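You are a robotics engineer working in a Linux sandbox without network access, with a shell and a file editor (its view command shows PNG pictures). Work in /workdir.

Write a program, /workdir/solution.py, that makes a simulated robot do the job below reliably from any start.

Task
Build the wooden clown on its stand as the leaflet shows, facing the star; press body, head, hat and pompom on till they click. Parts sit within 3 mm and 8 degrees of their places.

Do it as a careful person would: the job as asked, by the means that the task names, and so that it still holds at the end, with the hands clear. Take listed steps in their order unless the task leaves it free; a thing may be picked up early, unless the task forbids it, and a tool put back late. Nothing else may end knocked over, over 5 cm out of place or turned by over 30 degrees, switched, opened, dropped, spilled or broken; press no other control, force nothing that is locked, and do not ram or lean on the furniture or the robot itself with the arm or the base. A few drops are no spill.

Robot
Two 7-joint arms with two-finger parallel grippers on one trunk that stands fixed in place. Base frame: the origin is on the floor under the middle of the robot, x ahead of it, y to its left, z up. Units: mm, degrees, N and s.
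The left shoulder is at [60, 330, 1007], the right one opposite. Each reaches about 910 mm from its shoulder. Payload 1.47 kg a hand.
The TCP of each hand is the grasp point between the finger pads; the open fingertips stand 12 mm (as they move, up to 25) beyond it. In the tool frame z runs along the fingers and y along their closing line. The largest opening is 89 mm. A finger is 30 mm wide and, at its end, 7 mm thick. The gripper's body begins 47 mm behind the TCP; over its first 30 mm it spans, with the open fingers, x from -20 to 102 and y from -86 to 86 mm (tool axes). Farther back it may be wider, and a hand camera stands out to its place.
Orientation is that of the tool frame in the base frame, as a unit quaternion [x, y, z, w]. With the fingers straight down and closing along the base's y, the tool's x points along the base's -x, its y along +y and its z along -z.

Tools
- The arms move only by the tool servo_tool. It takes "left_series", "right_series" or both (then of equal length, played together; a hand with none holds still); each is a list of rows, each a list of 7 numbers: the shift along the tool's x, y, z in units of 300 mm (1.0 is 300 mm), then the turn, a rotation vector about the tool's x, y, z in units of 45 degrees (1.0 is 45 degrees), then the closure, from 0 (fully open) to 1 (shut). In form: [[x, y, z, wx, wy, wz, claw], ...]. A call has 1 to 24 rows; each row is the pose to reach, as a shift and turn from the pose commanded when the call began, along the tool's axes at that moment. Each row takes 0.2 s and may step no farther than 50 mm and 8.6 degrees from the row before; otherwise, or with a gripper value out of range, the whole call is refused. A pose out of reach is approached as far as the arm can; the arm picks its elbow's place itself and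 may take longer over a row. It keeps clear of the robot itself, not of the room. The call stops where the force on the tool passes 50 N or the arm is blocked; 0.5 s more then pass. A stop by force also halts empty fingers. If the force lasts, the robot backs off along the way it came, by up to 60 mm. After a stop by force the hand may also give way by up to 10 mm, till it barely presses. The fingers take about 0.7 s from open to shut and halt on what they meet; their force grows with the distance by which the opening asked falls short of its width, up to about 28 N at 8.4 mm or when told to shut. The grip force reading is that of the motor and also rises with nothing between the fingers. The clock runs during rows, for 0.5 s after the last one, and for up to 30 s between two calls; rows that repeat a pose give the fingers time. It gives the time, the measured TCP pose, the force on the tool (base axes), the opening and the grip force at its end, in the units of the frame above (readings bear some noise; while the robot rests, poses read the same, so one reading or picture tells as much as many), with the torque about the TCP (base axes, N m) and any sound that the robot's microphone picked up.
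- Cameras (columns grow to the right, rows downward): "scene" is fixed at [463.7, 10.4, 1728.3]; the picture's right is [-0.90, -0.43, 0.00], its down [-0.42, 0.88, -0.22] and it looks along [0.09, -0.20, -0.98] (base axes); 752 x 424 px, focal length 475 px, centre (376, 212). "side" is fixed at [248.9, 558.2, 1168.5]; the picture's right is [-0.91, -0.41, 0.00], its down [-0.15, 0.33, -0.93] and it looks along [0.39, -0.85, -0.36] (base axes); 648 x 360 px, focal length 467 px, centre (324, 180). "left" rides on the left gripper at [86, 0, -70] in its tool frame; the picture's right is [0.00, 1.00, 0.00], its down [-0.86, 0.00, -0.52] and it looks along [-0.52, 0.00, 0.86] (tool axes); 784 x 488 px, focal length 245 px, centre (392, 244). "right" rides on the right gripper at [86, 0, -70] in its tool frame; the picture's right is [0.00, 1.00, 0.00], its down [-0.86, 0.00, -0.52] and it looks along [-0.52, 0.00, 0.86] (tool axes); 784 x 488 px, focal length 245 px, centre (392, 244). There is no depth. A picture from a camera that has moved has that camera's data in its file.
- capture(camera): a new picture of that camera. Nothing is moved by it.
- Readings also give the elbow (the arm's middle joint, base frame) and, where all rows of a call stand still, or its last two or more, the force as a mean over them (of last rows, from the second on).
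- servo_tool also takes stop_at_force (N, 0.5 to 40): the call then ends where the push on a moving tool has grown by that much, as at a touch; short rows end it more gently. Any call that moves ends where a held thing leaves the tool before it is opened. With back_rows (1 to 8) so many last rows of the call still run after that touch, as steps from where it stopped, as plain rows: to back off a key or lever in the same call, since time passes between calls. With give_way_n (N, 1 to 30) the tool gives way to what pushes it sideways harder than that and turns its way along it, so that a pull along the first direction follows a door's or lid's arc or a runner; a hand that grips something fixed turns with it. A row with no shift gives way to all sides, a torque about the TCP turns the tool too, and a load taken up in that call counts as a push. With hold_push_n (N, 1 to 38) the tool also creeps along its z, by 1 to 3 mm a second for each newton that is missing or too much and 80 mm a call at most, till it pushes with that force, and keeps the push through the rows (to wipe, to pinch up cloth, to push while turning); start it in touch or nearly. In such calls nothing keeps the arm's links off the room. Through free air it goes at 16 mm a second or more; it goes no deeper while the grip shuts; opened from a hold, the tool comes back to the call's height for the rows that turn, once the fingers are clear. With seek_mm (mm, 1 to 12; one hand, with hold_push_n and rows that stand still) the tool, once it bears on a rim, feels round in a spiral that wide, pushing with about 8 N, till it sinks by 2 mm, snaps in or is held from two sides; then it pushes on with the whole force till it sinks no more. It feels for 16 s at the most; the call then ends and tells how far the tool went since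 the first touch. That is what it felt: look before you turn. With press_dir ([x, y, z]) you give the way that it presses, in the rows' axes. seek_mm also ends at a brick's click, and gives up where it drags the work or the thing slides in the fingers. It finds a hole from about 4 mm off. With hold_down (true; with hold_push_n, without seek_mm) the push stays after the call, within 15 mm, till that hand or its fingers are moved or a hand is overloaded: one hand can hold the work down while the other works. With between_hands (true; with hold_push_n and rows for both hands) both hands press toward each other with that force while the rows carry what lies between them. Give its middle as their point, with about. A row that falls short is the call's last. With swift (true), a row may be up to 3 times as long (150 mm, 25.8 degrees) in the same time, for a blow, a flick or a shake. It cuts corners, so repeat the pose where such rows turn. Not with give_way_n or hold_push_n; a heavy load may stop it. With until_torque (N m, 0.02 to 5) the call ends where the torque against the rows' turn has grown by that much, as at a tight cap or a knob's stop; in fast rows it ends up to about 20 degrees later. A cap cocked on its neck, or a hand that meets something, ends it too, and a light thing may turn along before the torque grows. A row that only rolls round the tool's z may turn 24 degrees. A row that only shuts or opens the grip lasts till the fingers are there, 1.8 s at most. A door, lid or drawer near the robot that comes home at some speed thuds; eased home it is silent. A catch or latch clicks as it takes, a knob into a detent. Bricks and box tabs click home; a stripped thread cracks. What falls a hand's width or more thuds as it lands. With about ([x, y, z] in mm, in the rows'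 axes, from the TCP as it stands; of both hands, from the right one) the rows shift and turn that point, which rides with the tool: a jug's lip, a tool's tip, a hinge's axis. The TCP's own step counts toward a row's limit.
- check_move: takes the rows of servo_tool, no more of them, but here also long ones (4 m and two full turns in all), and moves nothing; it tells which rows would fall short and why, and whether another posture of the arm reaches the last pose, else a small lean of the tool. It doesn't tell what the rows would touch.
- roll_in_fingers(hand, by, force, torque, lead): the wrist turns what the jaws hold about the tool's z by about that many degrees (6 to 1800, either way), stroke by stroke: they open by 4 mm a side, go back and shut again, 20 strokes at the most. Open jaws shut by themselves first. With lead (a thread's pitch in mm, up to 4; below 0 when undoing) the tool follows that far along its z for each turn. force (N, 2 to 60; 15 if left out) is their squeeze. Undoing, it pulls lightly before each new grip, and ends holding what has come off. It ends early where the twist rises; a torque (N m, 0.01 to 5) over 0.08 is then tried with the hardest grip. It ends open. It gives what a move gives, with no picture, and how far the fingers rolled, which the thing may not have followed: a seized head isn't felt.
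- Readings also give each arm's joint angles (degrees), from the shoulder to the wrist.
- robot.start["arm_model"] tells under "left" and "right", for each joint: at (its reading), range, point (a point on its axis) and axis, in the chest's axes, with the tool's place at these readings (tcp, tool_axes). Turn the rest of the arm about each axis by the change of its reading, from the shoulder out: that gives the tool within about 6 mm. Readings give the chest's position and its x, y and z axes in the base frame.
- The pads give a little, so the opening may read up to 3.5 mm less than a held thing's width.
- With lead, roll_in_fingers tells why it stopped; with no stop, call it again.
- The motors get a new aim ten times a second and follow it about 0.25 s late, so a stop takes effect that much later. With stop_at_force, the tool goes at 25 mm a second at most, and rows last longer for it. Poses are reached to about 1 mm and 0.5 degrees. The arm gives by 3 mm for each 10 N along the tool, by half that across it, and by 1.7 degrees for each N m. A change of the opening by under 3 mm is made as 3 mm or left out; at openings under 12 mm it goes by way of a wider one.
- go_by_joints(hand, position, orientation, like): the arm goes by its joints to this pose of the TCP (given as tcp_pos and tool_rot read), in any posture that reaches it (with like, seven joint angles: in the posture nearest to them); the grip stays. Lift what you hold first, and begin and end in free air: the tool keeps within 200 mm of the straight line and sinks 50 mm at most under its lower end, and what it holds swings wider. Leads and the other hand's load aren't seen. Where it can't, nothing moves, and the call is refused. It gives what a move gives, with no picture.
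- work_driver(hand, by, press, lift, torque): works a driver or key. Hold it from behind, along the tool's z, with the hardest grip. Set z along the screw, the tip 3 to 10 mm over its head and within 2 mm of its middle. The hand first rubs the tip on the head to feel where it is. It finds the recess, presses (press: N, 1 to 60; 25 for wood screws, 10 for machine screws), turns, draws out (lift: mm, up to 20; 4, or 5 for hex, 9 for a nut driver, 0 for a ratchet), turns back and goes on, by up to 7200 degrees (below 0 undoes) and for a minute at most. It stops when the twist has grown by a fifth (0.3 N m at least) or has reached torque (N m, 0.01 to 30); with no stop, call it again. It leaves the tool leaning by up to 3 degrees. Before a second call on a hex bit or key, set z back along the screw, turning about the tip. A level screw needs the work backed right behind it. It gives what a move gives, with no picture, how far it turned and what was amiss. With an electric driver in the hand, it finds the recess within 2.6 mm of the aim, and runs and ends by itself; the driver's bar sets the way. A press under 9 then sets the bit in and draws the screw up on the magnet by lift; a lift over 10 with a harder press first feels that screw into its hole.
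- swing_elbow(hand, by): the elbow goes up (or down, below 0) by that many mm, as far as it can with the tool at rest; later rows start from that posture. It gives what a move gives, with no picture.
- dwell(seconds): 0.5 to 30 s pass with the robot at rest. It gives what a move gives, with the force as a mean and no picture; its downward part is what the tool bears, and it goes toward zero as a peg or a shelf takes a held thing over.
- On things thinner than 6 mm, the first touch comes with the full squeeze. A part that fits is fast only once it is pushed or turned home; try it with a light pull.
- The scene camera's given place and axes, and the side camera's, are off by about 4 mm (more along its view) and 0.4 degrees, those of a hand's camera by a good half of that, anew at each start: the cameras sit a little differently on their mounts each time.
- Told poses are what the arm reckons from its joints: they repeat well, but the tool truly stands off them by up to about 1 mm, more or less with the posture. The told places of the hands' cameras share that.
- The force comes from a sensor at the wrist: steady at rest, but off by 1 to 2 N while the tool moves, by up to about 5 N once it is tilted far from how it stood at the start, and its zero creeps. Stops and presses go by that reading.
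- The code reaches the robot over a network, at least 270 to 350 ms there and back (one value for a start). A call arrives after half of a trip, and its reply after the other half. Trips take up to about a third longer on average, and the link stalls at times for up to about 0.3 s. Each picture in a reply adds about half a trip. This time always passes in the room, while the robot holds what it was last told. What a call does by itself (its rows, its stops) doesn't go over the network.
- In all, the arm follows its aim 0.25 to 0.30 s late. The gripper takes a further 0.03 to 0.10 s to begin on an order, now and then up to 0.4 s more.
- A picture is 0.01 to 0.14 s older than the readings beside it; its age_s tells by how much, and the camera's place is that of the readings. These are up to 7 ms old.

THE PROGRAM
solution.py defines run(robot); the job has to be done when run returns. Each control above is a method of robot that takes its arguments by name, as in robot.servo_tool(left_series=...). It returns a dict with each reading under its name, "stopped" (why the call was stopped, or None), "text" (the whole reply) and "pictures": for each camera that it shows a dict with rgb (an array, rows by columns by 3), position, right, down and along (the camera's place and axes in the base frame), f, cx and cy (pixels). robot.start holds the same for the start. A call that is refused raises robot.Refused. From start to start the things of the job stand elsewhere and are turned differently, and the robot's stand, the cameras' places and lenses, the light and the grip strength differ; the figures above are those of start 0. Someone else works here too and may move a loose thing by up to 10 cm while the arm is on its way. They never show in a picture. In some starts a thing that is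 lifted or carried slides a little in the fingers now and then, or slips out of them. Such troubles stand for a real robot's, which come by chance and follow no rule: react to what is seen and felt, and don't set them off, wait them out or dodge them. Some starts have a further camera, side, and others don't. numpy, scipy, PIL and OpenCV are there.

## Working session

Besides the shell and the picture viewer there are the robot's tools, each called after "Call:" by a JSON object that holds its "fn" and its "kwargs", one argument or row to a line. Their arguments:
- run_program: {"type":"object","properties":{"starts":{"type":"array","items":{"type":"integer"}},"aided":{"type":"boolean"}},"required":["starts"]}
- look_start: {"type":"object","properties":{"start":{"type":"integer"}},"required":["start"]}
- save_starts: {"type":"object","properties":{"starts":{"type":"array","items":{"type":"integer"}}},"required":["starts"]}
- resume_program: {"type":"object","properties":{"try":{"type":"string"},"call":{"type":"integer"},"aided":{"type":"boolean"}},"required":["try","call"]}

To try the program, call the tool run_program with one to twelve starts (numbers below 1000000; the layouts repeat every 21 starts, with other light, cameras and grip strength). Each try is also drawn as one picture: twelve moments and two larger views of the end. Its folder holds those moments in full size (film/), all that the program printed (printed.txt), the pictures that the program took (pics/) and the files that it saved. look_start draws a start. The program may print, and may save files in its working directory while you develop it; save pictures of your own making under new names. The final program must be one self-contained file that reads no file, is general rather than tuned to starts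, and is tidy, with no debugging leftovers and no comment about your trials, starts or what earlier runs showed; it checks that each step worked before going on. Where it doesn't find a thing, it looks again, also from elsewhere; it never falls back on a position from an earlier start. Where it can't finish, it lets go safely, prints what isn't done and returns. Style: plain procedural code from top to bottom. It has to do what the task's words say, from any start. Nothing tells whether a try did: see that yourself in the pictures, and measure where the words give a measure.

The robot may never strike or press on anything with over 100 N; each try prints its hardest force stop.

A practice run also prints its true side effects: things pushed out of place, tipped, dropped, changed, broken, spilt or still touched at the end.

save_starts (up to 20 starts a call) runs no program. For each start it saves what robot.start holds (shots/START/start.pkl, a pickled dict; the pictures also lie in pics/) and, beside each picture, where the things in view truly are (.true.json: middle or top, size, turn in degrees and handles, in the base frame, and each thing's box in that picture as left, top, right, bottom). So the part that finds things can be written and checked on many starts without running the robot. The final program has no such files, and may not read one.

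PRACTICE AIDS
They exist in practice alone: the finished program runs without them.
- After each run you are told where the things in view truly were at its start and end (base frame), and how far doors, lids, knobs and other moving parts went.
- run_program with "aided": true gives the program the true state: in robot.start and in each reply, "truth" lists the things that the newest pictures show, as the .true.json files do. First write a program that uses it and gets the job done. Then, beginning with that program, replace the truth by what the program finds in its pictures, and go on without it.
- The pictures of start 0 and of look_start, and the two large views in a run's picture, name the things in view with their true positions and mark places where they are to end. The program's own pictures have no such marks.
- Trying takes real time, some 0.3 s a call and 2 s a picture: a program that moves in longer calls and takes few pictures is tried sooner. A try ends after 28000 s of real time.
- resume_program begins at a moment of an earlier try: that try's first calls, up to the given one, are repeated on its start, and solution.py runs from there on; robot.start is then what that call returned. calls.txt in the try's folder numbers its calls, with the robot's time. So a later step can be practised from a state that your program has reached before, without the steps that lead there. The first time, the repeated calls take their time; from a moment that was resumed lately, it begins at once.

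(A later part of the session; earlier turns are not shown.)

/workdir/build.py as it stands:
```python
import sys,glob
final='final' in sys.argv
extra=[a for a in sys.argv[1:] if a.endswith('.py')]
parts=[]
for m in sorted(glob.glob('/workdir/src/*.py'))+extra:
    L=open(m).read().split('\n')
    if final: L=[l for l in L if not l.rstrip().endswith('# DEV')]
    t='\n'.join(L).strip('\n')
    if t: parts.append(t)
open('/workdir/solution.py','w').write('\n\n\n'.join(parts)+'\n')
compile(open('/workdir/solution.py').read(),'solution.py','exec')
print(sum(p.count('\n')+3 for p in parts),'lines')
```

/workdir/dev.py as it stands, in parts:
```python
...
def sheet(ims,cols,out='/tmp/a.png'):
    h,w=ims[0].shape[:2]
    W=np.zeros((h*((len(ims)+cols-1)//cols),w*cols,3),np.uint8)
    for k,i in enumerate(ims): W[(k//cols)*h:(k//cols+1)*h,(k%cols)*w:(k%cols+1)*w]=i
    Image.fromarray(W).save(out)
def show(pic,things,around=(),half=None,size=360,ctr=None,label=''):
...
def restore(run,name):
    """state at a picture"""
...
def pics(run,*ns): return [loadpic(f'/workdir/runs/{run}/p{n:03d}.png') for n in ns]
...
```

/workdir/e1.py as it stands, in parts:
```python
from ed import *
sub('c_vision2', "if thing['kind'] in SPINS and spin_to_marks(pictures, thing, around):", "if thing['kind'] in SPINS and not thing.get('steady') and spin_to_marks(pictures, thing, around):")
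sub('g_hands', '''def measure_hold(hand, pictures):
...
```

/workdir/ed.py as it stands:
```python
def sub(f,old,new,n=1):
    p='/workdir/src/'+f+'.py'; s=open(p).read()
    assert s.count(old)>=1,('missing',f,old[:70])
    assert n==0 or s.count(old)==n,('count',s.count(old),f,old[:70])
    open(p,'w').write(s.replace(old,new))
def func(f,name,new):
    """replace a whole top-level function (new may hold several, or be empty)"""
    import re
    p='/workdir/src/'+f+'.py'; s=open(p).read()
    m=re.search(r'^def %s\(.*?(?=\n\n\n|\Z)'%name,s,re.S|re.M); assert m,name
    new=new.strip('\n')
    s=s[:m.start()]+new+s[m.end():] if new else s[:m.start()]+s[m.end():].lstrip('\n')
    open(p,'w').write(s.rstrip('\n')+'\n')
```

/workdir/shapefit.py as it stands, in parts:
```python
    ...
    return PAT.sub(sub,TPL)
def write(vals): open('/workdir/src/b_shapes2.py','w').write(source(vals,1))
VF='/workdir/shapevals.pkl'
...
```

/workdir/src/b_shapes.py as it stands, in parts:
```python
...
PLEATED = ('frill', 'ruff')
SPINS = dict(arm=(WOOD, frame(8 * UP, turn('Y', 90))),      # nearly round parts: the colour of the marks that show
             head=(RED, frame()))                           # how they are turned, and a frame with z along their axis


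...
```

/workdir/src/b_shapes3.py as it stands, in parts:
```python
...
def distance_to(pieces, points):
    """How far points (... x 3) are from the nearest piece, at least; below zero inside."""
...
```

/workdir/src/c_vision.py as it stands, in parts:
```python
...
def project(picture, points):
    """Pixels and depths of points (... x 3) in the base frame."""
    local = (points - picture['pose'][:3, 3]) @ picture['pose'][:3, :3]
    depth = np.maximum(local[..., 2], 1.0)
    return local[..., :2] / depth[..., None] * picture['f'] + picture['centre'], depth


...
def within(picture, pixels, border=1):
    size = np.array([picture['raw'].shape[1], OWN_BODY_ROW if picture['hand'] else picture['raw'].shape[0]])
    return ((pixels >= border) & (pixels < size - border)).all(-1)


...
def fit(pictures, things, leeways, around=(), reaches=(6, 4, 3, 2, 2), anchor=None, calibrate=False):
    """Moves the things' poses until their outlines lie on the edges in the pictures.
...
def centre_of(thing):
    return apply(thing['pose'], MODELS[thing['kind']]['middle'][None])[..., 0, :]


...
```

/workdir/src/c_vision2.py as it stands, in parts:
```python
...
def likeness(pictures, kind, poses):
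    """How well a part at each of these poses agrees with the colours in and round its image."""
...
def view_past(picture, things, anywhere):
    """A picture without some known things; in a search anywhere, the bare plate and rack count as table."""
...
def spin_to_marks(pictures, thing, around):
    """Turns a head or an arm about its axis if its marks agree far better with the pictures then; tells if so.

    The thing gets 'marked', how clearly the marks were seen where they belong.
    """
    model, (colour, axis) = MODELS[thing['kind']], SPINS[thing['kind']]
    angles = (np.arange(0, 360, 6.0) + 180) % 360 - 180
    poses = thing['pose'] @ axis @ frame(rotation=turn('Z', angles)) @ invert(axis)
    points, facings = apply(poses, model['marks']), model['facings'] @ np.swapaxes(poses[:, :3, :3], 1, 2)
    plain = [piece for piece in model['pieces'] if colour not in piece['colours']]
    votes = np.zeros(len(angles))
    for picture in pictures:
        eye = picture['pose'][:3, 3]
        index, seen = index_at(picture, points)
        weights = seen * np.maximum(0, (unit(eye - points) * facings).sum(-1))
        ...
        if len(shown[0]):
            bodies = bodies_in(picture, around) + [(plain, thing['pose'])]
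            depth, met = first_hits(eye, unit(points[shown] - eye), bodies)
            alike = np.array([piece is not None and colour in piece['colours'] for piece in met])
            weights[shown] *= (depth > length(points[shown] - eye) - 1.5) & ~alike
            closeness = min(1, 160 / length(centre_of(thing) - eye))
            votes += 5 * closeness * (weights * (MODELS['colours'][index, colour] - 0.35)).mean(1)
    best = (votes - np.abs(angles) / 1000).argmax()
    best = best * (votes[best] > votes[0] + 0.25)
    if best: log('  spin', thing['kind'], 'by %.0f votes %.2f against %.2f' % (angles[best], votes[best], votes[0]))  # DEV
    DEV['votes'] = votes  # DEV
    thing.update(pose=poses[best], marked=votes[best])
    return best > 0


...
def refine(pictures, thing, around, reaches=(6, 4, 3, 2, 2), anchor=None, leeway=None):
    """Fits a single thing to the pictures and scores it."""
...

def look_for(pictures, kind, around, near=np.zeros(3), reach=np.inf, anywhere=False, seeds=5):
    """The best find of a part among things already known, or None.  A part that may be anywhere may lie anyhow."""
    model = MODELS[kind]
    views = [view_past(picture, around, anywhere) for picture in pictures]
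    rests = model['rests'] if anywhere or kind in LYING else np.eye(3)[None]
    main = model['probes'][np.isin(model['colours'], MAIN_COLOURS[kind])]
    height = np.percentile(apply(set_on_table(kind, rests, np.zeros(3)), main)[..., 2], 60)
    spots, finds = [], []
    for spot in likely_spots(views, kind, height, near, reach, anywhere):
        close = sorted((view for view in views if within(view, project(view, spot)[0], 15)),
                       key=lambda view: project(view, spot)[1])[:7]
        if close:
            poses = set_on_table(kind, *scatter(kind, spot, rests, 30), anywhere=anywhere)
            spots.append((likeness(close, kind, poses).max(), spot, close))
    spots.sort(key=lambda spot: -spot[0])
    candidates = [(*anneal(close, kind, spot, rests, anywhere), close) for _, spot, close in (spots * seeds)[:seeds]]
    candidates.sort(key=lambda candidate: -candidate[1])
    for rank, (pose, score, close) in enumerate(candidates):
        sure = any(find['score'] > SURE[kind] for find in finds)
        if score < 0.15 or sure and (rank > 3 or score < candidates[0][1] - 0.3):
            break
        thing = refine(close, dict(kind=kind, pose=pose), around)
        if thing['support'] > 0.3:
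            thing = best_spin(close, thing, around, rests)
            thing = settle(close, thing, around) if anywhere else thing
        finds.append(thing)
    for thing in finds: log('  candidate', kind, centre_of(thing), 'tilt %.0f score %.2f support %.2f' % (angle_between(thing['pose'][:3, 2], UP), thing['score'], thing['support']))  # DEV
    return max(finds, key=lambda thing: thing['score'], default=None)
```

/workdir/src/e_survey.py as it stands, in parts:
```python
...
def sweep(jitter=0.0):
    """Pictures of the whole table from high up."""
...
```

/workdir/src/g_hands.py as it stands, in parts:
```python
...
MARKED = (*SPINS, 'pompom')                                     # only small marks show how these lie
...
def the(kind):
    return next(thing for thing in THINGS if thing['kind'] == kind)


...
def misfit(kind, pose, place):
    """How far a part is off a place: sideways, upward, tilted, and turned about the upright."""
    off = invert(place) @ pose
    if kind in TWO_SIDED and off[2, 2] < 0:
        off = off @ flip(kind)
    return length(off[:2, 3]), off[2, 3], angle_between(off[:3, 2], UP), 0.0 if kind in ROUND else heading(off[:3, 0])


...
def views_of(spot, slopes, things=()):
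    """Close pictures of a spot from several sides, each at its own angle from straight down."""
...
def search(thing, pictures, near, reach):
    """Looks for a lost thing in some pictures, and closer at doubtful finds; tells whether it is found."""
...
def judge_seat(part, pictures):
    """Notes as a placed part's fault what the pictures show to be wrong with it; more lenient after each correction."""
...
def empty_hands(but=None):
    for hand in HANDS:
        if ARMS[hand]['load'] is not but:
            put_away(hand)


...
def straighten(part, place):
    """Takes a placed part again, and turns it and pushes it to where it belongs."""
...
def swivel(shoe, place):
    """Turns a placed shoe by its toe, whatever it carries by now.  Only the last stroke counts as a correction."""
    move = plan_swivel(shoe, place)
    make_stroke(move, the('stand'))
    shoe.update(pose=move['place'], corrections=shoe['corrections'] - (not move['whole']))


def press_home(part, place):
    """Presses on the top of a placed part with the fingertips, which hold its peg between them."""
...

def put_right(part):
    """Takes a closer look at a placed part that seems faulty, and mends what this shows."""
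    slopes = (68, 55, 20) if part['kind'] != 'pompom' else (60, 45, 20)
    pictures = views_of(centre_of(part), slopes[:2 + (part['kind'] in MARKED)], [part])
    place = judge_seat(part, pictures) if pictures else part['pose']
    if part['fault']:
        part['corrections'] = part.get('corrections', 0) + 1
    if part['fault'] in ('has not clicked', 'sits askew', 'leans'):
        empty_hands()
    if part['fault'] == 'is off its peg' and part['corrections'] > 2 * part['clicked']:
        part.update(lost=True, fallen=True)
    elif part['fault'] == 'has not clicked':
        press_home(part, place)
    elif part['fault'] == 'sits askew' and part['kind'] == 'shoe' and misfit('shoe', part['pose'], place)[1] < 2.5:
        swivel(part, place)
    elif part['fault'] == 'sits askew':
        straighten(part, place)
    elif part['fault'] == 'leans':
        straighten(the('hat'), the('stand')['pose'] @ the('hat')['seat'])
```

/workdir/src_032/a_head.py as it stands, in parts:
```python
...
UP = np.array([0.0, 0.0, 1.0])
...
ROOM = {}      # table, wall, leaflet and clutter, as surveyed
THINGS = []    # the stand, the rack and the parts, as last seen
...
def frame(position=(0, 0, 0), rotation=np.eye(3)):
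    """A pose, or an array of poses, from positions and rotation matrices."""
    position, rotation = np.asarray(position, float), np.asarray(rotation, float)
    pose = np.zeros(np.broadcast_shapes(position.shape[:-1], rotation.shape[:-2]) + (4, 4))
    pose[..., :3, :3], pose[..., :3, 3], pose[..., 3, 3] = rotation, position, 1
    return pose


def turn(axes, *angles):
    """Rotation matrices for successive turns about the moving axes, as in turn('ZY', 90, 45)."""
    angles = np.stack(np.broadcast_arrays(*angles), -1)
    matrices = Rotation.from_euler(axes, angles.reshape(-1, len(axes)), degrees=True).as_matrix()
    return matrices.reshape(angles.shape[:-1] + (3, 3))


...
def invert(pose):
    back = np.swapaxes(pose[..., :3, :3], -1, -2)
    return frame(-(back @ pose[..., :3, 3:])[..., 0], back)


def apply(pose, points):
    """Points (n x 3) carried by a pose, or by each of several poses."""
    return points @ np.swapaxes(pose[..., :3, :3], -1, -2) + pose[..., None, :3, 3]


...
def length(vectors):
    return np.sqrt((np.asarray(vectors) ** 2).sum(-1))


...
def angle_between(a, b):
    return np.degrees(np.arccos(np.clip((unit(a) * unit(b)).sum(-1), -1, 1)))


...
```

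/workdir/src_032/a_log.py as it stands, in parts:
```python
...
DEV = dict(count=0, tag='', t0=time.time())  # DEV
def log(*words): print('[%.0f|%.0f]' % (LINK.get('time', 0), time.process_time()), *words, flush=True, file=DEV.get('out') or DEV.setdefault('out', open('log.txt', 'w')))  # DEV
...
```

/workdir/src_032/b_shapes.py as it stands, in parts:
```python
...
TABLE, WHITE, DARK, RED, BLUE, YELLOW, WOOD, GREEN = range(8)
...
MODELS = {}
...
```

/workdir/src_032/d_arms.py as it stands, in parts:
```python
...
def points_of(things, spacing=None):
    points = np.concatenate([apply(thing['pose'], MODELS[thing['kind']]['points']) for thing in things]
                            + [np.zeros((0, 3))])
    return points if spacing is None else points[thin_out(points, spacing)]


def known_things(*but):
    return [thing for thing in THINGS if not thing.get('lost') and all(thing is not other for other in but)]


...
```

View /tmp/a.png

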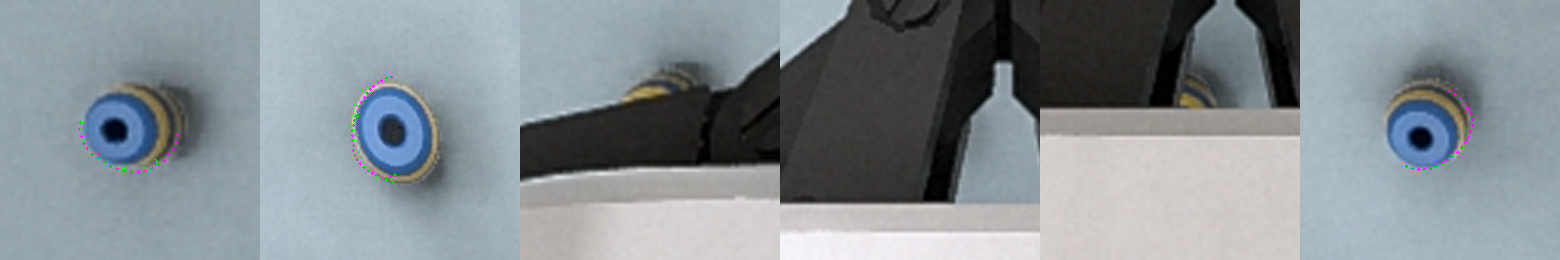

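```bash
cd /workdir && cat > e.py <<'EOF'
from ed import *
sub('c_vision2',"""def look_for(""","""def overlap(thing, around):
    \"\"\"The share of a thing that lies inside other things.\"\"\"
    points = points_of([thing], 4)
    gaps = [distance_to(MODELS[other['kind']]['core'], apply(invert(other['pose']), points)) for other in around]
    return (np.min(gaps, 0, initial=0) < -1).mean()


def look_for(""")
sub('c_vision2',"""        finds.append(thing)
""","""        finds.append(dict(thing, score=thing['score'] - 3 * max(0, overlap(thing, around) - 0.1)))
""")
EOF
./py e.py; V=1 N=8 M=1 ./py t_edge.py frill,ruff 032_start8 032_start11 | cut -c1-170; cat > v.py <<'EOF'
from dev import *
run,ns,P,kind='032_start15',range(230,244),(626,-468,767.),'ruff'
s=restore(run,'p%03d'%ns[-1]); ps=pics(run,*ns)
th=[t for t in THINGS if t['kind']==kind and t.get('lost')][0]
model=MODELS[kind]; around=known_things(th)
views = [view_past(picture, around, True) for picture in ps]
close = sorted((view for view in views if within(view, project(view, np.array(P))[0], 15)),key=lambda view: project(view, np.array(P))[1])[:7]
poses=frame(P,turn('ZX',np.arange(0,180,5.),90))@frame(-model['middle'])
l=likeness(close,kind,poses); print(l.max(), l.argmax()*5, ROOM['wall'])
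t=refine(close,dict(kind=kind,pose=poses[l.argmax()]),around); print(t['score'],t['support'],centre_of(t))
sheet([show(p,[t],around,half=45,size=220) for p in close],7)
EOF
./py v.py
```

```text
[0|4]   candidate frill [ 597.05 -169.71  752.5 ] tilt 77 score 0.97 support 0.65
[0|4]   candidate frill [ 748.63 -425.06  753.55] tilt 91 score 1.10 support 0.65
[0|4]   candidate frill [ 748.7  -425.29  753.55] tilt 91 score 1.13 support 0.66
[0|4]   candidate frill [564.59 262.94 760.79] tilt 69 score 0.52 support 0.37
[0|4]   candidate frill [566.63 255.94 751.58] tilt 97 score 0.45 support 0.25
[0|4]   candidate frill [758.85 198.5  748.45] tilt 11 score 0.29 support 0.21
032_start8 frill 66 12 (array([ 748.7 , -425.29,  753.55]), 'score 1.13 support 0.66', '<err [-0.32  0.75  0.47] tilt 91/90 yaw 0>') 2.5s
[0|6]   candidate frill [ 651.43 -430.68  754.11] tilt 90 score 1.21 support 0.72
[0|6]   candidate frill [ 651.64 -431.01  754.01] tilt 90 score 1.17 support 0.67
032_start11 frill 81 12 (array([ 651.43, -430.68,  754.11]), 'score 1.21 support 0.72', '<err [-0.56  1.23  1.13] tilt 90/90 yaw 0>') 1.8s
0.18933488694918413 120 -490.0
0.5887707830244382 0.4250117808848888 [ 625.31 -469.45  766.6 ]
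```

View /tmp/a.png

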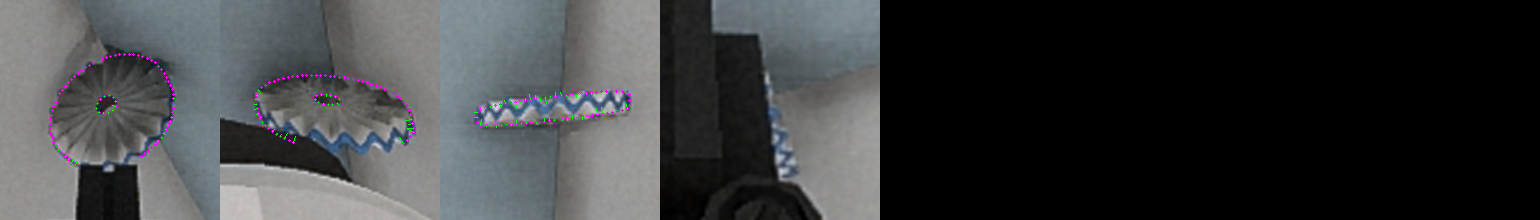

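```bash
cd /workdir && cat > t_refind.py <<'EOF'
from dev import *
import re
def cases(run):
    out=[];cur=[];kind=None;last=None;batches=[]
    for l in open(f'runs/{run}/log.txt'):
        m=re.search(r'SETBACK the (\w+) (slipped out|is not where|is nowhere|is not seen)',l)
        if m: kind=m.group(1);cur=[];batches=[];continue
        m=re.search(r'picture p(\d+)',l)
        if m and kind:
            if last=='cand': cur=[]
            cur.append(int(m.group(1)));last='pic'
        if kind and 'candidate '+kind in l and last=='pic' and cur:
            batches.append(cur); last='cand'
        m=re.search(r'found again (\w+) \[(.*?)\] score ([\d.]+)',l)
        if m and kind==m.group(1) and batches: out.append((kind,batches[0],np.array(m.group(2).split(),float),float(m.group(3))))
        if m or '== ' in l: kind=None
    return out
DEV['out']=open('/dev/null','w')
for run in sys.argv[1:]:
    run=os.path.basename(run)
    for kind,ns,at,sc in cases(run):
        if kind=='stand': continue
        s=restore(run,'p%03d'%ns[-1]); ps=pics(run,*ns)
        th=[t for t in THINGS if t['kind']==kind and t.get('lost')]
        if not th: continue
        th=th[0]
        fs=[look_for(ps,kind,known_things(th),centre_of(th),190,a,10) for a in (False,True)]
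        print(run,kind,ns[0],len(ns),'was %.2f'%sc,' | '.join('none' if not f else '%.2f off %.0f tilt %.0f'%(f['score'],length(centre_of(f)-at),angle_between(f['pose'][:3,2],UP)) for f in fs))
EOF
(./py t_refind.py runs/024_* runs/029_* > /tmp/r1.txt 2>&1 &  ./py t_refind.py runs/030_* runs/032_* > /tmp/r2.txt 2>&1; wait); cat /tmp/r1.txt /tmp/r2.txt
```

```text
024_start103 frill 54 3 was 1.40 1.50 off 0 tilt 0 | 1.48 off 0 tilt 0
024_start104 head 167 3 was 1.45 1.44 off 0 tilt 115 | 1.47 off 0 tilt 115
024_start104 hat 206 3 was 1.34 1.32 off 0 tilt 0 | 1.33 off 0 tilt 0
024_start105 bead 69 3 was 1.64 0.82 off 2 tilt 0 | 0.94 off 3 tilt 65
024_start106 ruff 164 3 was 1.63 1.69 off 0 tilt 0 | 1.72 off 0 tilt 0
029_start112 bead 62 3 was 1.36 1.36 off 0 tilt 0 | 1.36 off 0 tilt 0
029_start113 arm 117 3 was 1.53 1.52 off 1 tilt 158 | 1.52 off 1 tilt 158
029_start117 body 98 3 was 1.44 1.44 off 0 tilt 0 | 1.44 off 0 tilt 0
029_start117 pompom 252 3 was 1.76 1.67 off 2 tilt 0 | 1.70 off 2 tilt 58
029_start118 arm 42 3 was 1.61 1.60 off 0 tilt 88 | 1.62 off 0 tilt 90
029_start118 frill 47 3 was 1.55 1.54 off 0 tilt 0 | 1.54 off 0 tilt 0
029_start118 bead 78 3 was 1.73 1.04 off 1 tilt 0 | 1.70 off 0 tilt 102
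029_start118 bead 85 3 was 1.40 0.99 off 2 tilt 0 | 1.41 off 0 tilt 78
029_start119 ruff 143 3 was 1.61 1.67 off 0 tilt 0 | 1.70 off 0 tilt 0
029_start120 ruff 155 3 was 1.51 1.59 off 0 tilt 0 | 1.60 off 0 tilt 0
029_start120 head 179 3 was 1.35 0.53 off 327 tilt 55 | 0.67 off 391 tilt 145
030_start121 shoe 33 3 was 1.74 1.74 off 0 tilt 0 | 1.74 off 0 tilt 0
030_start121 frill 65 3 was 1.34 1.50 off 0 tilt 0 | 1.31 off 9 tilt 160
030_start121 arm 131 3 was 1.55 1.55 off 0 tilt 136 | 1.55 off 0 tilt 137
030_start122 shoe 33 3 was 1.70 1.70 off 0 tilt 0 | 1.70 off 0 tilt 0
030_start123 bead 75 3 was 1.44 1.42 off 0 tilt 0 | 1.44 off 0 tilt 0
030_start125 shoe 21 3 was 1.58 1.58 off 0 tilt 0 | 1.63 off 0 tilt 0
030_start125 bead 99 3 was 1.68 1.02 off 1 tilt 0 | 1.70 off 0 tilt 102
030_start126 arm 115 6 was 1.58 1.63 off 2 tilt 140 | 1.63 off 2 tilt 133
030_start130 bead 75 3 was 1.67 1.01 off 1 tilt 0 | 1.68 off 0 tilt 101
030_start131 body 89 3 was 1.64 1.64 off 0 tilt 90 | 1.64 off 0 tilt 90
030_start131 head 181 3 was 1.48 1.49 off 0 tilt 116 | 1.48 off 0 tilt 116
030_start132 frill 51 3 was 1.57 1.61 off 0 tilt 0 | 1.58 off 0 tilt 0
030_start132 ruff 167 3 was 1.70 1.75 off 0 tilt 0 | 1.74 off 0 tilt 0
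030_start132 hat 223 3 was 1.65 0.78 off 4 tilt 0 | 1.66 off 0 tilt 117
032_start1 bead 67 3 was 1.11 0.63 off 3 tilt 0 | 1.10 off 2 tilt 102
032_start1 body 101 3 was 1.44 1.44 off 0 tilt 0 | 1.44 off 0 tilt 0
032_start11 shoe 21 3 was 1.69 1.69 off 0 tilt 0 | 1.71 off 2 tilt 143
032_start11 shoe 26 3 was 1.77 1.55 off 1 tilt 0 | 1.77 off 0 tilt 180
032_start11 shoe 50 3 was 1.50 0.80 off 13 tilt 0 | 1.47 off 4 tilt 126
032_start11 arm 73 3 was 1.61 1.61 off 0 tilt 136 | 1.61 off 0 tilt 136
032_start15 shoe 15 3 was 1.80 1.61 off 1 tilt 0 | 1.80 off 0 tilt 180
032_start15 frill 50 3 was 1.34 1.42 off 0 tilt 0 | 1.53 off 0 tilt 0
032_start15 frill 67 3 was 1.43 1.44 off 0 tilt 0 | 1.47 off 0 tilt 0
032_start15 bead 86 3 was 1.31 none | 0.21 off 234 tilt 119
032_start15 bead 117 3 was 1.67 1.01 off 1 tilt 0 | 1.67 off 0 tilt 78
032_start15 body 139 3 was 1.65 1.62 off 0 tilt 90 | 1.65 off 0 tilt 90
032_start15 arm 165 3 was 1.60 1.59 off 0 tilt 141 | 1.60 off 0 tilt 141
032_start15 arm 203 3 was 1.70 1.70 off 0 tilt 103 | 1.70 off 0 tilt 104
032_start19 bead 107 3 was 1.48 0.94 off 6 tilt 0 | 1.48 off 0 tilt 102
032_start19 body 129 3 was 1.70 1.70 off 0 tilt 90 | 1.70 off 0 tilt 90
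032_start4 shoe 27 3 was 1.72 0.92 off 7 tilt 0 | 1.70 off 0 tilt 91
032_start4 frill 61 3 was 1.46 1.47 off 0 tilt 0 | 1.47 off 0 tilt 0
032_start4 body 109 3 was 1.37 1.26 off 1 tilt 94 | 1.28 off 2 tilt 93
032_start4 body 116 3 was 1.56 1.55 off 0 tilt 90 | 1.56 off 0 tilt 90
032_start4 arm 142 3 was 1.64 1.62 off 0 tilt 92 | 1.64 off 0 tilt 87
032_start4 arm 175 3 was 1.52 1.51 off 0 tilt 86 | 1.52 off 0 tilt 83
032_start8 shoe 15 3 was 1.78 1.76 off 0 tilt 0 | 1.78 off 0 tilt 0
```

```bash
cd /workdir && grep -n "SPINS\|MARKED" src/*.py | cut -c1-160; cat > e.py <<'EOF'
from ed import *
sub('b_shapes',"""SPINS = dict(arm=(WOOD, frame(8 * UP, turn('Y', 90))),      # nearly round parts: the colour of the marks that show
             head=(RED, frame()))                           # how they are turned, and a frame with z along their axis
""","""# Parts that look much the same after a turn: the colour of their marks, a frame with z along the axis, the least turn.
SPINS = dict(arm=(WOOD, frame(8 * UP, turn('Y', 90)), 6), head=(RED, frame(), 6), body=(YELLOW, frame(), 180))
""")
sub('c_vision2',"""    model, (colour, axis) = MODELS[thing['kind']], SPINS[thing['kind']]
    angles = (np.arange(0, 360, 6.0) + 180) % 360 - 180""","""    model, (colour, axis, step) = MODELS[thing['kind']], SPINS[thing['kind']]
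    angles = (np.arange(0.0, 360, step) + 180) % 360 - 180""")
sub('c_vision2','"""Turns a head or an arm about its axis if','"""Turns a part about its axis if')
EOF
./py e.py; cat > v.py <<'EOF'
from dev import *
import re
DEV['out']=open('/dev/null','w')
for run in sys.argv[1:]:
    run=os.path.basename(run); out=[]
    for f in sorted(glob.glob(f'runs/{run}/p*.pkl'))[12:]:
        s=pickle.load(open(f,'rb'))
        if not s['tag'].startswith('body') and not (s['tag'].startswith('bead')): continue
        n=int(f[-7:-4]); restore(run,'p%03d'%n); b=the('body')
        if b.get('lost') or b['pose'] is None: continue
        p=pics(run,n)[0]
        if project(p,centre_of(b))[1]>220 or not within(p,project(p,centre_of(b))[0],20): continue
        t=dict(b); fit([p],[t],[(np.eye(3),(2,2,2),(2,2,2))],known_things(b),(4,3,2))
        spin_to_marks([p],t,known_things(b)); v=DEV['votes']
        out.append('%d:%.1f/%.1f'%(n,*v)+'!'*int(v[1]>v[0]+.25))
    print(run,' '.join(out))
EOF
./py v.py 032_start1 runs/030_start12[1-9]
```

```text
src/b_shapes.py:11:SPINS = dict(arm=(WOOD, frame(8 * UP, turn('Y', 90))),      # nearly round parts: the colour of the marks that show
src/b_shapes3.py:63:        if kind in SPINS:
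src/b_shapes3.py:64:            marks = np.flatnonzero([SPINS[kind][0] in pieces[i]['colours'] for i in owner])
src/c_vision2.py:145:    model, (colour, axis) = MODELS[thing['kind']], SPINS[thing['kind']]
src/c_vision2.py:209:    if thing['kind'] in SPINS and not thing.get('steady') and spin_to_marks(pictures, thing, around):
src/g_hands.py:8:MARKED = (*SPINS, 'pompom')                                     # only small marks show how these lie
src/g_hands.py:90:    slopes = (62, 62, 62) if kind == 'shoe' else (55, 55, 10)[:2 + (kind in MARKED)]
src/g_hands.py:229:    log('hold', kind, len(pictures), 'support %.2f of %d score %.2f' % (best['support'], best['shown'], best['score']), 'shift', (centre_of(b
src/g_hands.py:769:    pictures = views_of(centre_of(part), slopes[:2 + (part['kind'] in MARKED)], [part])
src/h_job.py:20:    doubtful = part['kind'] in MARKED or part.get('fallen') or part['score'] < SURE[part['kind']]
032_start1 99:0.0/-0.9 100:0.0/-0.9 104:0.0/-0.3 105:0.0/0.5! 106:-0.6/0.1! 107:-0.7/0.0! 108:-0.7/0.0! 109:-0.6/0.2! 110:-0.6/0.3! 111:0.0/0.0 112:0.0/0.0 113:0.0/0.0 114:0.0/0.0 115:0.0/0.0 116:0.0/0.0 117:0.0/0.0 118:0.0/0.0 119:0.0/0.0 120:-0.6/0.2! 121:-0.9/0.0! 122:-0.8/0.0! 123:-0.5/-0.1! 124:0.1/-0.5 125:-0.8/0.0! 126:-0.6/-0.0! 127:-0.6/-0.2! 128:-0.1/-0.6 130:-0.4/-0.3 133:-0.6/-0.0! 134:-0.1/0.0 135:-0.6/-0.0! 140:-0.3/-0.4 142:-0.6/-0.1! 143:-0.1/-0.5 144:-0.7/0.0! 145:-0.4/-0.1 146:-0.6/-0.2! 148:0.0/-0.1 149:-0.1/0.0 150:-0.6/-0.1! 157:-0.6/-0.1! 158:-0.1/-0.6 159:-0.1/-0.7 160:-0.4/-0.1! 162:0.0/-0.4 163:-0.4/-0.1! 164:-0.1/-0.1 165:-0.6/-0.1! 170:-0.2/-0.3
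030_start121 111:0.0/-0.9 112:0.0/-0.8 113:0.0/-0.8 114:0.8/-0.3 115:0.0/0.0 116:0.0/0.0 117:0.0/0.0 118:0.0/0.0 119:0.0/0.0 120:0.0/0.0 121:0.0/0.0 122:0.0/0.0 123:0.0/0.0 124:0.0/0.0 125:0.2/-0.5 126:0.0/0.0
030_start122 101:0.0/-0.8 102:0.0/-0.9 103:0.0/-0.9 104:0.6/-0.5 105:0.0/0.0 106:0.0/0.0 107:0.0/0.0 108:0.0/0.0 109:0.0/0.0 110:0.0/0.0 111:0.0/0.0 112:0.0/0.0 113:0.0/0.0 114:0.0/0.0 115:0.2/-0.5 116:-0.1/0.0
030_start123 74:0.0/0.0 75:0.0/-0.5 77:-0.0/-0.5 78:0.0/-0.5 79:0.0/-0.6 90:0.0/-0.4 91:0.0/-0.4 105:0.0/-0.7 106:0.0/-0.8 107:0.0/-0.8 108:-0.3/-0.5 109:0.0/0.0 110:0.0/0.0 111:0.0/0.0 112:0.0/0.0 113:0.0/0.0 114:0.0/0.0 115:0.0/0.0 116:0.0/0.0 117:0.0/0.0 118:0.0/0.0 119:0.4/-0.4 120:-0.1/0.0
030_start124 109:0.0/-0.7 110:0.0/-0.6 111:0.0/-0.6 112:0.0/-0.7 113:0.0/-0.6 114:0.0/-0.4 115:0.0/-0.9 116:0.0/-0.8 117:0.0/-0.8 118:0.0/-0.6 119:-0.0/0.0 120:0.0/-0.8 121:-0.1/0.0 122:0.0/-0.8 123:-0.0/0.0 124:0.0/-0.8 125:0.0/-0.9 126:-0.1/0.0
030_start125 88:0.0/-0.7 92:0.0/-0.4 94:0.0/-0.2 95:0.0/-0.5 119:0.0/-0.8 120:0.0/-0.8 121:0.0/-0.8 122:0.2/0.0 123:-0.1/0.0 124:0.0/-0.8 125:-0.1/0.0 126:0.0/-0.8 127:0.0/-0.8 128:-0.2/0.0 129:0.0/-0.8 130:-0.2/-0.2 131:0.0/-0.3
030_start126 67:0.0/-0.6 68:0.0/-0.5 70:0.0/-0.6 72:0.0/-0.7 73:0.0/-0.8 75:0.0/-0.6 79:0.0/-0.6 82:0.0/-0.6 84:0.0/-0.6 85:0.0/-0.6 87:0.0/-0.5 92:0.0/-0.9 93:0.0/-0.8 94:0.0/-0.8 95:0.0/0.0 96:0.1/0.0 97:0.0/-0.8 98:0.1/0.0 99:0.0/-0.8 100:0.0/-0.8 101:0.1/0.0 102:0.0/-0.9 103:0.1/0.0
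030_start127 100:0.0/-0.8 101:0.0/-0.9 102:0.0/-0.9 103:-0.1/-0.5 104:0.0/0.0 105:0.0/0.0 106:0.0/0.0 107:0.2/-0.5 108:0.3/-0.5 109:0.0/0.0 110:0.0/0.0 111:0.0/0.0 112:0.0/0.0 113:0.0/0.0 114:0.0/0.0 115:0.0/0.0 116:0.0/0.0 117:0.0/0.0 118:0.7/-0.5 119:0.7/0.0
030_start128 90:0.0/-0.9 91:0.0/-0.9 92:0.0/-0.9 93:0.7/-0.4 94:0.0/0.0 95:0.0/0.0 96:0.0/0.0 97:0.0/0.0 98:0.0/0.0 99:0.0/0.0 100:0.0/0.0 101:0.0/0.0 102:0.0/0.0 103:0.0/0.0 104:0.5/-0.6 105:-0.1/0.0 106:0.1/0.0
030_start129 74:0.0/-0.6 75:0.0/-0.6 76:0.0/-0.5 77:-0.0/-0.5 79:0.0/-0.5 81:0.0/-0.5 84:0.0/-0.5 86:0.0/-0.4 87:0.0/-0.4 93:0.0/-0.5 94:0.0/-0.3 96:0.0/-0.5 101:0.0/-0.7 102:0.0/-0.7 103:0.0/-0.7 104:0.2/0.0 105:0.0/0.0 106:0.0/0.0 107:0.0/0.0 108:0.0/0.0 109:0.0/0.0 110:0.0/0.0 111:0.0/0.0 112:0.0/0.0 113:0.0/0.0 114:0.0/0.0 115:0.2/-0.5 116:0.1/0.0 117:0.0/0.0
```

```bash
cd /workdir && cat > e.py <<'EOF'
from ed import *
sub('c_vision2',"""    best = best * (votes[best] > votes[0] + 0.25)
""","""    best = best * (votes[best] > votes[0] + 0.25 + 0.2 * len(pictures) * (thing['kind'] == 'body'))
""")
func('g_hands','put_right','''def put_right(part):
    """Takes a closer look at a placed part that seems faulty, and mends what this shows."""
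    kind = part['kind']
    slopes = (68, 55, 20) if kind != 'pompom' else (60, 45, 20)
    pictures = views_of(centre_of(part), slopes[:2 + (kind in MARKED)], [part])
    place = judge_seat(part, pictures) if pictures else part['pose']
    fault, (_, height, _, spin) = part['fault'], misfit(kind, part['pose'], place)
    if fault:
        part['corrections'] = part.get('corrections', 0) + 1
    if fault in ('has not clicked', 'sits askew', 'leans'):
        empty_hands()
    if fault == 'is off its peg' and part['corrections'] > 2 * part['clicked']:
        part.update(lost=True, fallen=True)
    elif fault == 'has not clicked':
        press_home(part, place)
    elif fault == 'sits askew' and kind == 'body' and abs(spin) > 90 and not part['clicked']:
        del part['seat']        # back to front on two pegs: it has to come off again
    elif fault == 'sits askew' and kind == 'shoe' and height < 2.5:
        swivel(part, place)
    elif fault == 'sits askew':
        straighten(part, place)
    elif fault == 'leans':
        straighten(the('hat'), the('stand')['pose'] @ the('hat')['seat'])
''')
EOF
./py e.py; sed -i 's/^DROP_ODDS = .*/DROP_ODDS = dict(shoe=0.0, frill=0.15, bead=0.0, body=0.7, arm=0.0, ruff=0.0, head=1, hair=0.7, hat=1, pompom=1, balloon=1)/' stress_tail.py; awk 'length>120' src/*.py | grep -v "# DEV"; ./py build.py stress_tail.py
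```

```text
3086 lines
```

Call:
{"fn": "run_program", "kwargs": {
  "starts": [2,5,9,13,16,20],
  "aided": true
}}

```text
start 2: the program ran to its end; ended at 279 s after 185 calls; force stops 0; side effects: none; picture: runs/033_start2/film.png
truly, at the start (base frame, mm): doll stand middle [680.0, -122.0, 777.0], turned -96.0 degrees; clown shoe middle [568.0, 151.0, 747.0], turned 13.0 degrees; ankle frill middle [528.0, -79.0, 744.0], turned 133.0 degrees; striped leg bead middle [815.0, 58.0, 752.0], turned -47.0 degrees; clown arm middle [615.0, -28.0, 750.0], turned 7.0 degrees; clown shoe middle [545.0, -156.0, 747.0], turned -36.0 degrees; ankle frill middle [582.0, -44.0, 744.0], turned 42.0 degrees; striped leg bead middle [682.0, -5.0, 752.0], turned -60.0 degrees; clown arm middle [726.0, -37.0, 750.0], turned -46.0 degrees; neck ruff middle [578.0, -306.0, 744.0], turned -85.0 degrees; yarn hair ring middle [585.0, -232.0, 744.0], turned -106.0 degrees; wooden balloon middle [725.0, 67.0, 801.0], turned -90.0 degrees; clown body middle [758.0, -255.0, 759.0], turned 90.0 degrees; clown head middle [713.0, -326.0, 756.0], turned 66.0 degrees; clown hat middle [548.0, -388.0, 756.0], turned 32.0 degrees; pompom middle [648.0, 124.0, 748.0], turned 103.0 degrees
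truly, at the end (base frame, mm): doll stand middle [680.0, -122.0, 777.0], turned -96.0 degrees; clown shoe middle [568.0, 151.0, 747.0], turned 13.0 degrees; ankle frill middle [528.0, -79.0, 744.0], turned 133.0 degrees; striped leg bead middle [815.0, 58.0, 752.0], turned -47.0 degrees; clown arm middle [615.0, -28.0, 750.0], turned 7.0 degrees; clown shoe middle [545.0, -156.0, 747.0], turned -36.0 degrees; ankle frill middle [582.0, -44.0, 744.0], turned 42.0 degrees; striped leg bead middle [682.0, -5.0, 752.0], turned -60.0 degrees; clown arm middle [726.0, -37.0, 750.0], turned -46.0 degrees; neck ruff middle [578.0, -306.0, 744.0], turned -85.0 degrees; yarn hair ring middle [585.0, -232.0, 744.0], turned -106.0 degrees; wooden balloon middle [725.0, 67.0, 801.0], turned -90.0 degrees; clown body middle [758.0, -255.0, 759.0], turned 90.0 degrees; clown head middle [713.0, -326.0, 756.0], turned 66.0 degrees; clown hat middle [548.0, -388.0, 756.0], turned 32.0 degrees; pompom middle [648.0, 124.0, 748.0], turned 103.0 degrees
operands could not be broadcast together with shapes (80,77,9) (80,1,8) 
operands could not be broadcast together with shapes (80,77,9) (80,1,8) 
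operands could not be broadcast together with shapes (80,77,9) (80,1,8) 
the clown is not finished

start 5: the program ran to its end; ended at 262 s after 185 calls; force stops 0; side effects: none; picture: runs/033_start5/film.png
truly, at the start (base frame, mm): doll stand middle [669.0, -18.0, 777.0], turned -80.0 degrees; clown shoe middle [545.0, -324.0, 747.0], turned 89.0 degrees; ankle frill middle [781.0, -59.0, 744.0], turned -60.0 degrees; striped leg bead middle [673.0, 180.0, 752.0], turned -120.0 degrees; clown arm middle [569.0, 57.0, 750.0], turned 125.0 degrees; clown shoe middle [797.0, -199.0, 747.0], turned 175.0 degrees; ankle frill middle [743.0, -185.0, 744.0], turned 81.0 degrees; striped leg bead middle [576.0, 176.0, 752.0], turned 77.0 degrees; clown arm middle [774.0, 105.0, 745.0], turned 171.0 degrees; neck ruff middle [613.0, -143.0, 744.0], turned 21.0 degrees; yarn hair ring middle [566.0, -216.0, 744.0], turned -176.0 degrees; wooden balloon middle [725.0, 117.0, 801.0], turned -90.0 degrees; clown body middle [643.0, -296.0, 759.0], turned -94.0 degrees; clown head middle [750.0, -292.0, 756.0], turned -152.0 degrees; clown hat middle [765.0, -110.0, 756.0], turned -74.0 degrees; pompom middle [588.0, 53.0, 748.0], turned 108.0 degrees
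truly, at the end (base frame, mm): doll stand middle [669.0, -18.0, 777.0], turned -80.0 degrees; clown shoe middle [545.0, -324.0, 747.0], turned 89.0 degrees; ankle frill middle [781.0, -59.0, 744.0], turned -60.0 degrees; striped leg bead middle [673.0, 180.0, 752.0], turned -120.0 degrees; clown arm middle [569.0, 57.0, 750.0], turned 125.0 degrees; clown shoe middle [797.0, -199.0, 747.0], turned 175.0 degrees; ankle frill middle [743.0, -185.0, 744.0], turned 81.0 degrees; striped leg bead middle [576.0, 176.0, 752.0], turned 77.0 degrees; clown arm middle [774.0, 105.0, 745.0], turned 171.0 degrees; neck ruff middle [613.0, -143.0, 744.0], turned 21.0 degrees; yarn hair ring middle [566.0, -216.0, 744.0], turned -176.0 degrees; wooden balloon middle [725.0, 117.0, 801.0], turned -90.0 degrees; clown body middle [643.0, -296.0, 759.0], turned -94.0 degrees; clown head middle [750.0, -292.0, 756.0], turned -152.0 degrees; clown hat middle [765.0, -110.0, 756.0], turned -74.0 degrees; pompom middle [588.0, 53.0, 748.0], turned 108.0 degrees
operands could not be broadcast together with shapes (80,77,9) (80,1,8) 
operands could not be broadcast together with shapes (80,77,9) (80,1,8) 
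operands could not be broadcast together with shapes (80,77,9) (80,1,8) 
the clown is not finished

start 9: the program ran to its end; ended at 291 s after 187 calls; force stops 0; side effects: none; picture: runs/033_start9/film.png
truly, at the start (base frame, mm): doll stand middle [706.0, -52.0, 777.0], turned -92.0 degrees; clown shoe middle [568.0, -361.0, 747.0], turned 70.0 degrees; ankle frill middle [596.0, -208.0, 744.0], turned 27.0 degrees; striped leg bead middle [629.0, -121.0, 752.0], turned 100.0 degrees; clown arm middle [756.0, 69.0, 745.0], turned -135.0 degrees; clown shoe middle [705.0, -143.0, 747.0], turned 89.0 degrees; ankle frill middle [527.0, -141.0, 744.0], turned -56.0 degrees; striped leg bead middle [567.0, -58.0, 752.0], turned -111.0 degrees; clown arm middle [586.0, 179.0, 750.0], turned 4.0 degrees; neck ruff middle [681.0, -313.0, 744.0], turned 120.0 degrees; yarn hair ring middle [785.0, -309.0, 744.0], turned 75.0 degrees; wooden balloon middle [725.0, 117.0, 801.0], turned -90.0 degrees; clown body middle [815.0, -104.0, 759.0], turned 149.0 degrees; clown head middle [702.0, -185.0, 756.0], turned 73.0 degrees; clown hat middle [774.0, -240.0, 756.0], turned 171.0 degrees; pompom middle [628.0, 41.0, 748.0], turned -1.0 degrees
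truly, at the end (base frame, mm): doll stand middle [706.0, -52.0, 777.0], turned -92.0 degrees; clown shoe middle [568.0, -361.0, 747.0], turned 70.0 degrees; ankle frill middle [596.0, -208.0, 744.0], turned 27.0 degrees; striped leg bead middle [629.0, -121.0, 752.0], turned 100.0 degrees; clown arm middle [756.0, 69.0, 745.0], turned -135.0 degrees; clown shoe middle [705.0, -143.0, 747.0], turned 89.0 degrees; ankle frill middle [527.0, -141.0, 744.0], turned -56.0 degrees; striped leg bead middle [567.0, -58.0, 752.0], turned -111.0 degrees; clown arm middle [586.0, 179.0, 750.0], turned 4.0 degrees; neck ruff middle [681.0, -313.0, 744.0], turned 120.0 degrees; yarn hair ring middle [785.0, -309.0, 744.0], turned 75.0 degrees; wooden balloon middle [725.0, 117.0, 801.0], turned -90.0 degrees; clown body middle [815.0, -104.0, 759.0], turned 149.0 degrees; clown head middle [702.0, -185.0, 756.0], turned 73.0 degrees; clown hat middle [774.0, -240.0, 756.0], turned 171.0 degrees; pompom middle [628.0, 41.0, 748.0], turned -1.0 degrees
operands could not be broadcast together with shapes (80,77,9) (80,1,8) 
operands could not be broadcast together with shapes (80,77,9) (80,1,8) 
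operands could not be broadcast together with shapes (80,77,9) (80,1,8) 
the clown is not finished

start 13: the program ran to its end; ended at 270 s after 181 calls; force stops 0; side effects: none; picture: runs/033_start13/film.png
truly, at the start (base frame, mm): doll stand middle [678.0, 11.0, 777.0], turned 176.0 degrees; clown shoe middle [796.0, 135.0, 747.0], turned -128.0 degrees; ankle frill middle [796.0, -9.0, 744.0], turned 1.0 degrees; striped leg bead middle [755.0, -221.0, 752.0], turned 61.0 degrees; clown arm middle [613.0, 35.0, 747.0], turned 71.0 degrees; clown shoe middle [629.0, -106.0, 747.0], turned -19.0 degrees; ankle frill middle [664.0, -184.0, 744.0], turned 58.0 degrees; striped leg bead middle [568.0, -147.0, 752.0], turned -83.0 degrees; clown arm middle [628.0, 109.0, 758.0], turned 97.0 degrees; neck ruff middle [677.0, -353.0, 744.0], turned -8.0 degrees; yarn hair ring middle [749.0, -138.0, 744.0], turned 62.0 degrees; wooden balloon middle [725.0, 117.0, 801.0], turned -90.0 degrees; clown body middle [582.0, -223.0, 759.0], turned -172.0 degrees; clown head middle [754.0, -329.0, 756.0], turned -135.0 degrees; clown hat middle [608.0, -364.0, 756.0], turned 15.0 degrees; pompom middle [559.0, -42.0, 748.0], turned -47.0 degrees
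truly, at the end (base frame, mm): doll stand middle [678.0, 11.0, 777.0], turned 176.0 degrees; clown shoe middle [796.0, 135.0, 747.0], turned -128.0 degrees; ankle frill middle [796.0, -9.0, 744.0], turned 1.0 degrees; striped leg bead middle [755.0, -221.0, 752.0], turned 61.0 degrees; clown arm middle [613.0, 35.0, 747.0], turned 71.0 degrees; clown shoe middle [629.0, -106.0, 747.0], turned -19.0 degrees; ankle frill middle [664.0, -184.0, 744.0], turned 58.0 degrees; striped leg bead middle [568.0, -147.0, 752.0], turned -83.0 degrees; clown arm middle [628.0, 109.0, 758.0], turned 97.0 degrees; neck ruff middle [677.0, -353.0, 744.0], turned -8.0 degrees; yarn hair ring middle [749.0, -138.0, 744.0], turned 62.0 degrees; wooden balloon middle [725.0, 117.0, 801.0], turned -90.0 degrees; clown body middle [582.0, -223.0, 759.0], turned -172.0 degrees; clown head middle [754.0, -329.0, 756.0], turned -135.0 degrees; clown hat middle [608.0, -364.0, 756.0], turned 15.0 degrees; pompom middle [559.0, -42.0, 748.0], turned -47.0 degrees
operands could not be broadcast together with shapes (80,77,9) (80,1,8) 
operands could not be broadcast together with shapes (80,77,9) (80,1,8) 
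operands could not be broadcast together with shapes (80,77,9) (80,1,8) 
the clown is not finished

start 16: the program ran to its end; ended at 284 s after 184 calls; force stops 0; side effects: none; picture: runs/033_start16/film.png
truly, at the start (base frame, mm): doll stand middle [697.0, -9.0, 777.0], turned -94.0 degrees; clown shoe middle [540.0, 28.0, 747.0], turned -29.0 degrees; ankle frill middle [810.0, 207.0, 744.0], turned -77.0 degrees; striped leg bead middle [551.0, -54.0, 752.0], turned -32.0 degrees; clown arm middle [746.0, -33.0, 751.0], turned -92.0 degrees; clown shoe middle [734.0, -120.0, 747.0], turned -157.0 degrees; ankle frill middle [645.0, -347.0, 744.0], turned 74.0 degrees; striped leg bead middle [563.0, 206.0, 752.0], turned -29.0 degrees; clown arm middle [800.0, -183.0, 748.0], turned -21.0 degrees; neck ruff middle [767.0, -210.0, 744.0], turned 103.0 degrees; yarn hair ring middle [644.0, -246.0, 744.0], turned -81.0 degrees; wooden balloon middle [725.0, 117.0, 801.0], turned -90.0 degrees; clown body middle [758.0, -343.0, 759.0], turned -49.0 degrees; clown head middle [639.0, -107.0, 756.0], turned 50.0 degrees; clown hat middle [540.0, -123.0, 756.0], turned 13.0 degrees; pompom middle [574.0, -305.0, 748.0], turned 149.0 degrees
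truly, at the end (base frame, mm): doll stand middle [697.0, -9.0, 777.0], turned -94.0 degrees; clown shoe middle [540.0, 28.0, 747.0], turned -29.0 degrees; ankle frill middle [810.0, 207.0, 744.0], turned -77.0 degrees; striped leg bead middle [551.0, -54.0, 752.0], turned -32.0 degrees; clown arm middle [746.0, -33.0, 751.0], turned -92.0 degrees; clown shoe middle [734.0, -120.0, 747.0], turned -157.0 degrees; ankle frill middle [645.0, -347.0, 744.0], turned 74.0 degrees; striped leg bead middle [563.0, 206.0, 752.0], turned -29.0 degrees; clown arm middle [800.0, -183.0, 748.0], turned -21.0 degrees; neck ruff middle [767.0, -210.0, 744.0], turned 103.0 degrees; yarn hair ring middle [644.0, -246.0, 744.0], turned -81.0 degrees; wooden balloon middle [725.0, 117.0, 801.0], turned -90.0 degrees; clown body middle [758.0, -343.0, 759.0], turned -49.0 degrees; clown head middle [639.0, -107.0, 756.0], turned 50.0 degrees; clown hat middle [540.0, -123.0, 756.0], turned 13.0 degrees; pompom middle [574.0, -305.0, 748.0], turned 149.0 degrees
operands could not be broadcast together with shapes (80,77,9) (80,1,8) 
operands could not be broadcast together with shapes (80,77,9) (80,1,8) 
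operands could not be broadcast together with shapes (80,77,9) (80,1,8) 
the clown is not finished

start 20: the program ran to its end; ended at 268 s after 184 calls; force stops 0; side effects: none; picture: runs/033_start20/film.png
truly, at the start (base frame, mm): doll stand middle [703.0, -6.0, 777.0], turned -180.0 degrees; clown shoe middle [692.0, -290.0, 747.0], turned 58.0 degrees; ankle frill middle [613.0, -188.0, 744.0], turned 169.0 degrees; striped leg bead middle [682.0, 182.0, 752.0], turned 55.0 degrees; clown arm middle [605.0, 187.0, 745.0], turned 75.0 degrees; clown shoe middle [646.0, -366.0, 747.0], turned -6.0 degrees; ankle frill middle [678.0, -100.0, 744.0], turned 98.0 degrees; striped leg bead middle [804.0, 134.0, 752.0], turned -25.0 degrees; clown arm middle [790.0, 33.0, 750.0], turned -28.0 degrees; neck ruff middle [558.0, 28.0, 744.0], turned 19.0 degrees; yarn hair ring middle [740.0, -118.0, 744.0], turned -171.0 degrees; wooden balloon middle [725.0, 117.0, 801.0], turned -90.0 degrees; clown body middle [580.0, -67.0, 759.0], turned -147.0 degrees; clown head middle [762.0, -182.0, 756.0], turned 32.0 degrees; clown hat middle [583.0, -279.0, 756.0], turned 169.0 degrees; pompom middle [663.0, -164.0, 748.0], turned 103.0 degrees
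truly, at the end (base frame, mm): doll stand middle [703.0, -6.0, 777.0], turned -180.0 degrees; clown shoe middle [692.0, -290.0, 747.0], turned 58.0 degrees; ankle frill middle [613.0, -188.0, 744.0], turned 169.0 degrees; striped leg bead middle [682.0, 182.0, 752.0], turned 55.0 degrees; clown arm middle [605.0, 187.0, 745.0], turned 75.0 degrees; clown shoe middle [646.0, -366.0, 747.0], turned -6.0 degrees; ankle frill middle [678.0, -100.0, 744.0], turned 98.0 degrees; striped leg bead middle [804.0, 134.0, 752.0], turned -25.0 degrees; clown arm middle [790.0, 33.0, 750.0], turned -28.0 degrees; neck ruff middle [558.0, 28.0, 744.0], turned 19.0 degrees; yarn hair ring middle [740.0, -118.0, 744.0], turned -171.0 degrees; wooden balloon middle [725.0, 117.0, 801.0], turned -90.0 degrees; clown body middle [580.0, -67.0, 759.0], turned -147.0 degrees; clown head middle [762.0, -182.0, 756.0], turned 32.0 degrees; clown hat middle [583.0, -279.0, 756.0], turned 169.0 degrees; pompom middle [663.0, -164.0, 748.0], turned 103.0 degrees
operands could not be broadcast together with shapes (80,77,9) (80,1,8) 
operands could not be broadcast together with shapes (80,77,9) (80,1,8) 
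operands could not be broadcast together with shapes (80,77,9) (80,1,8) 
the clown is not finished
```

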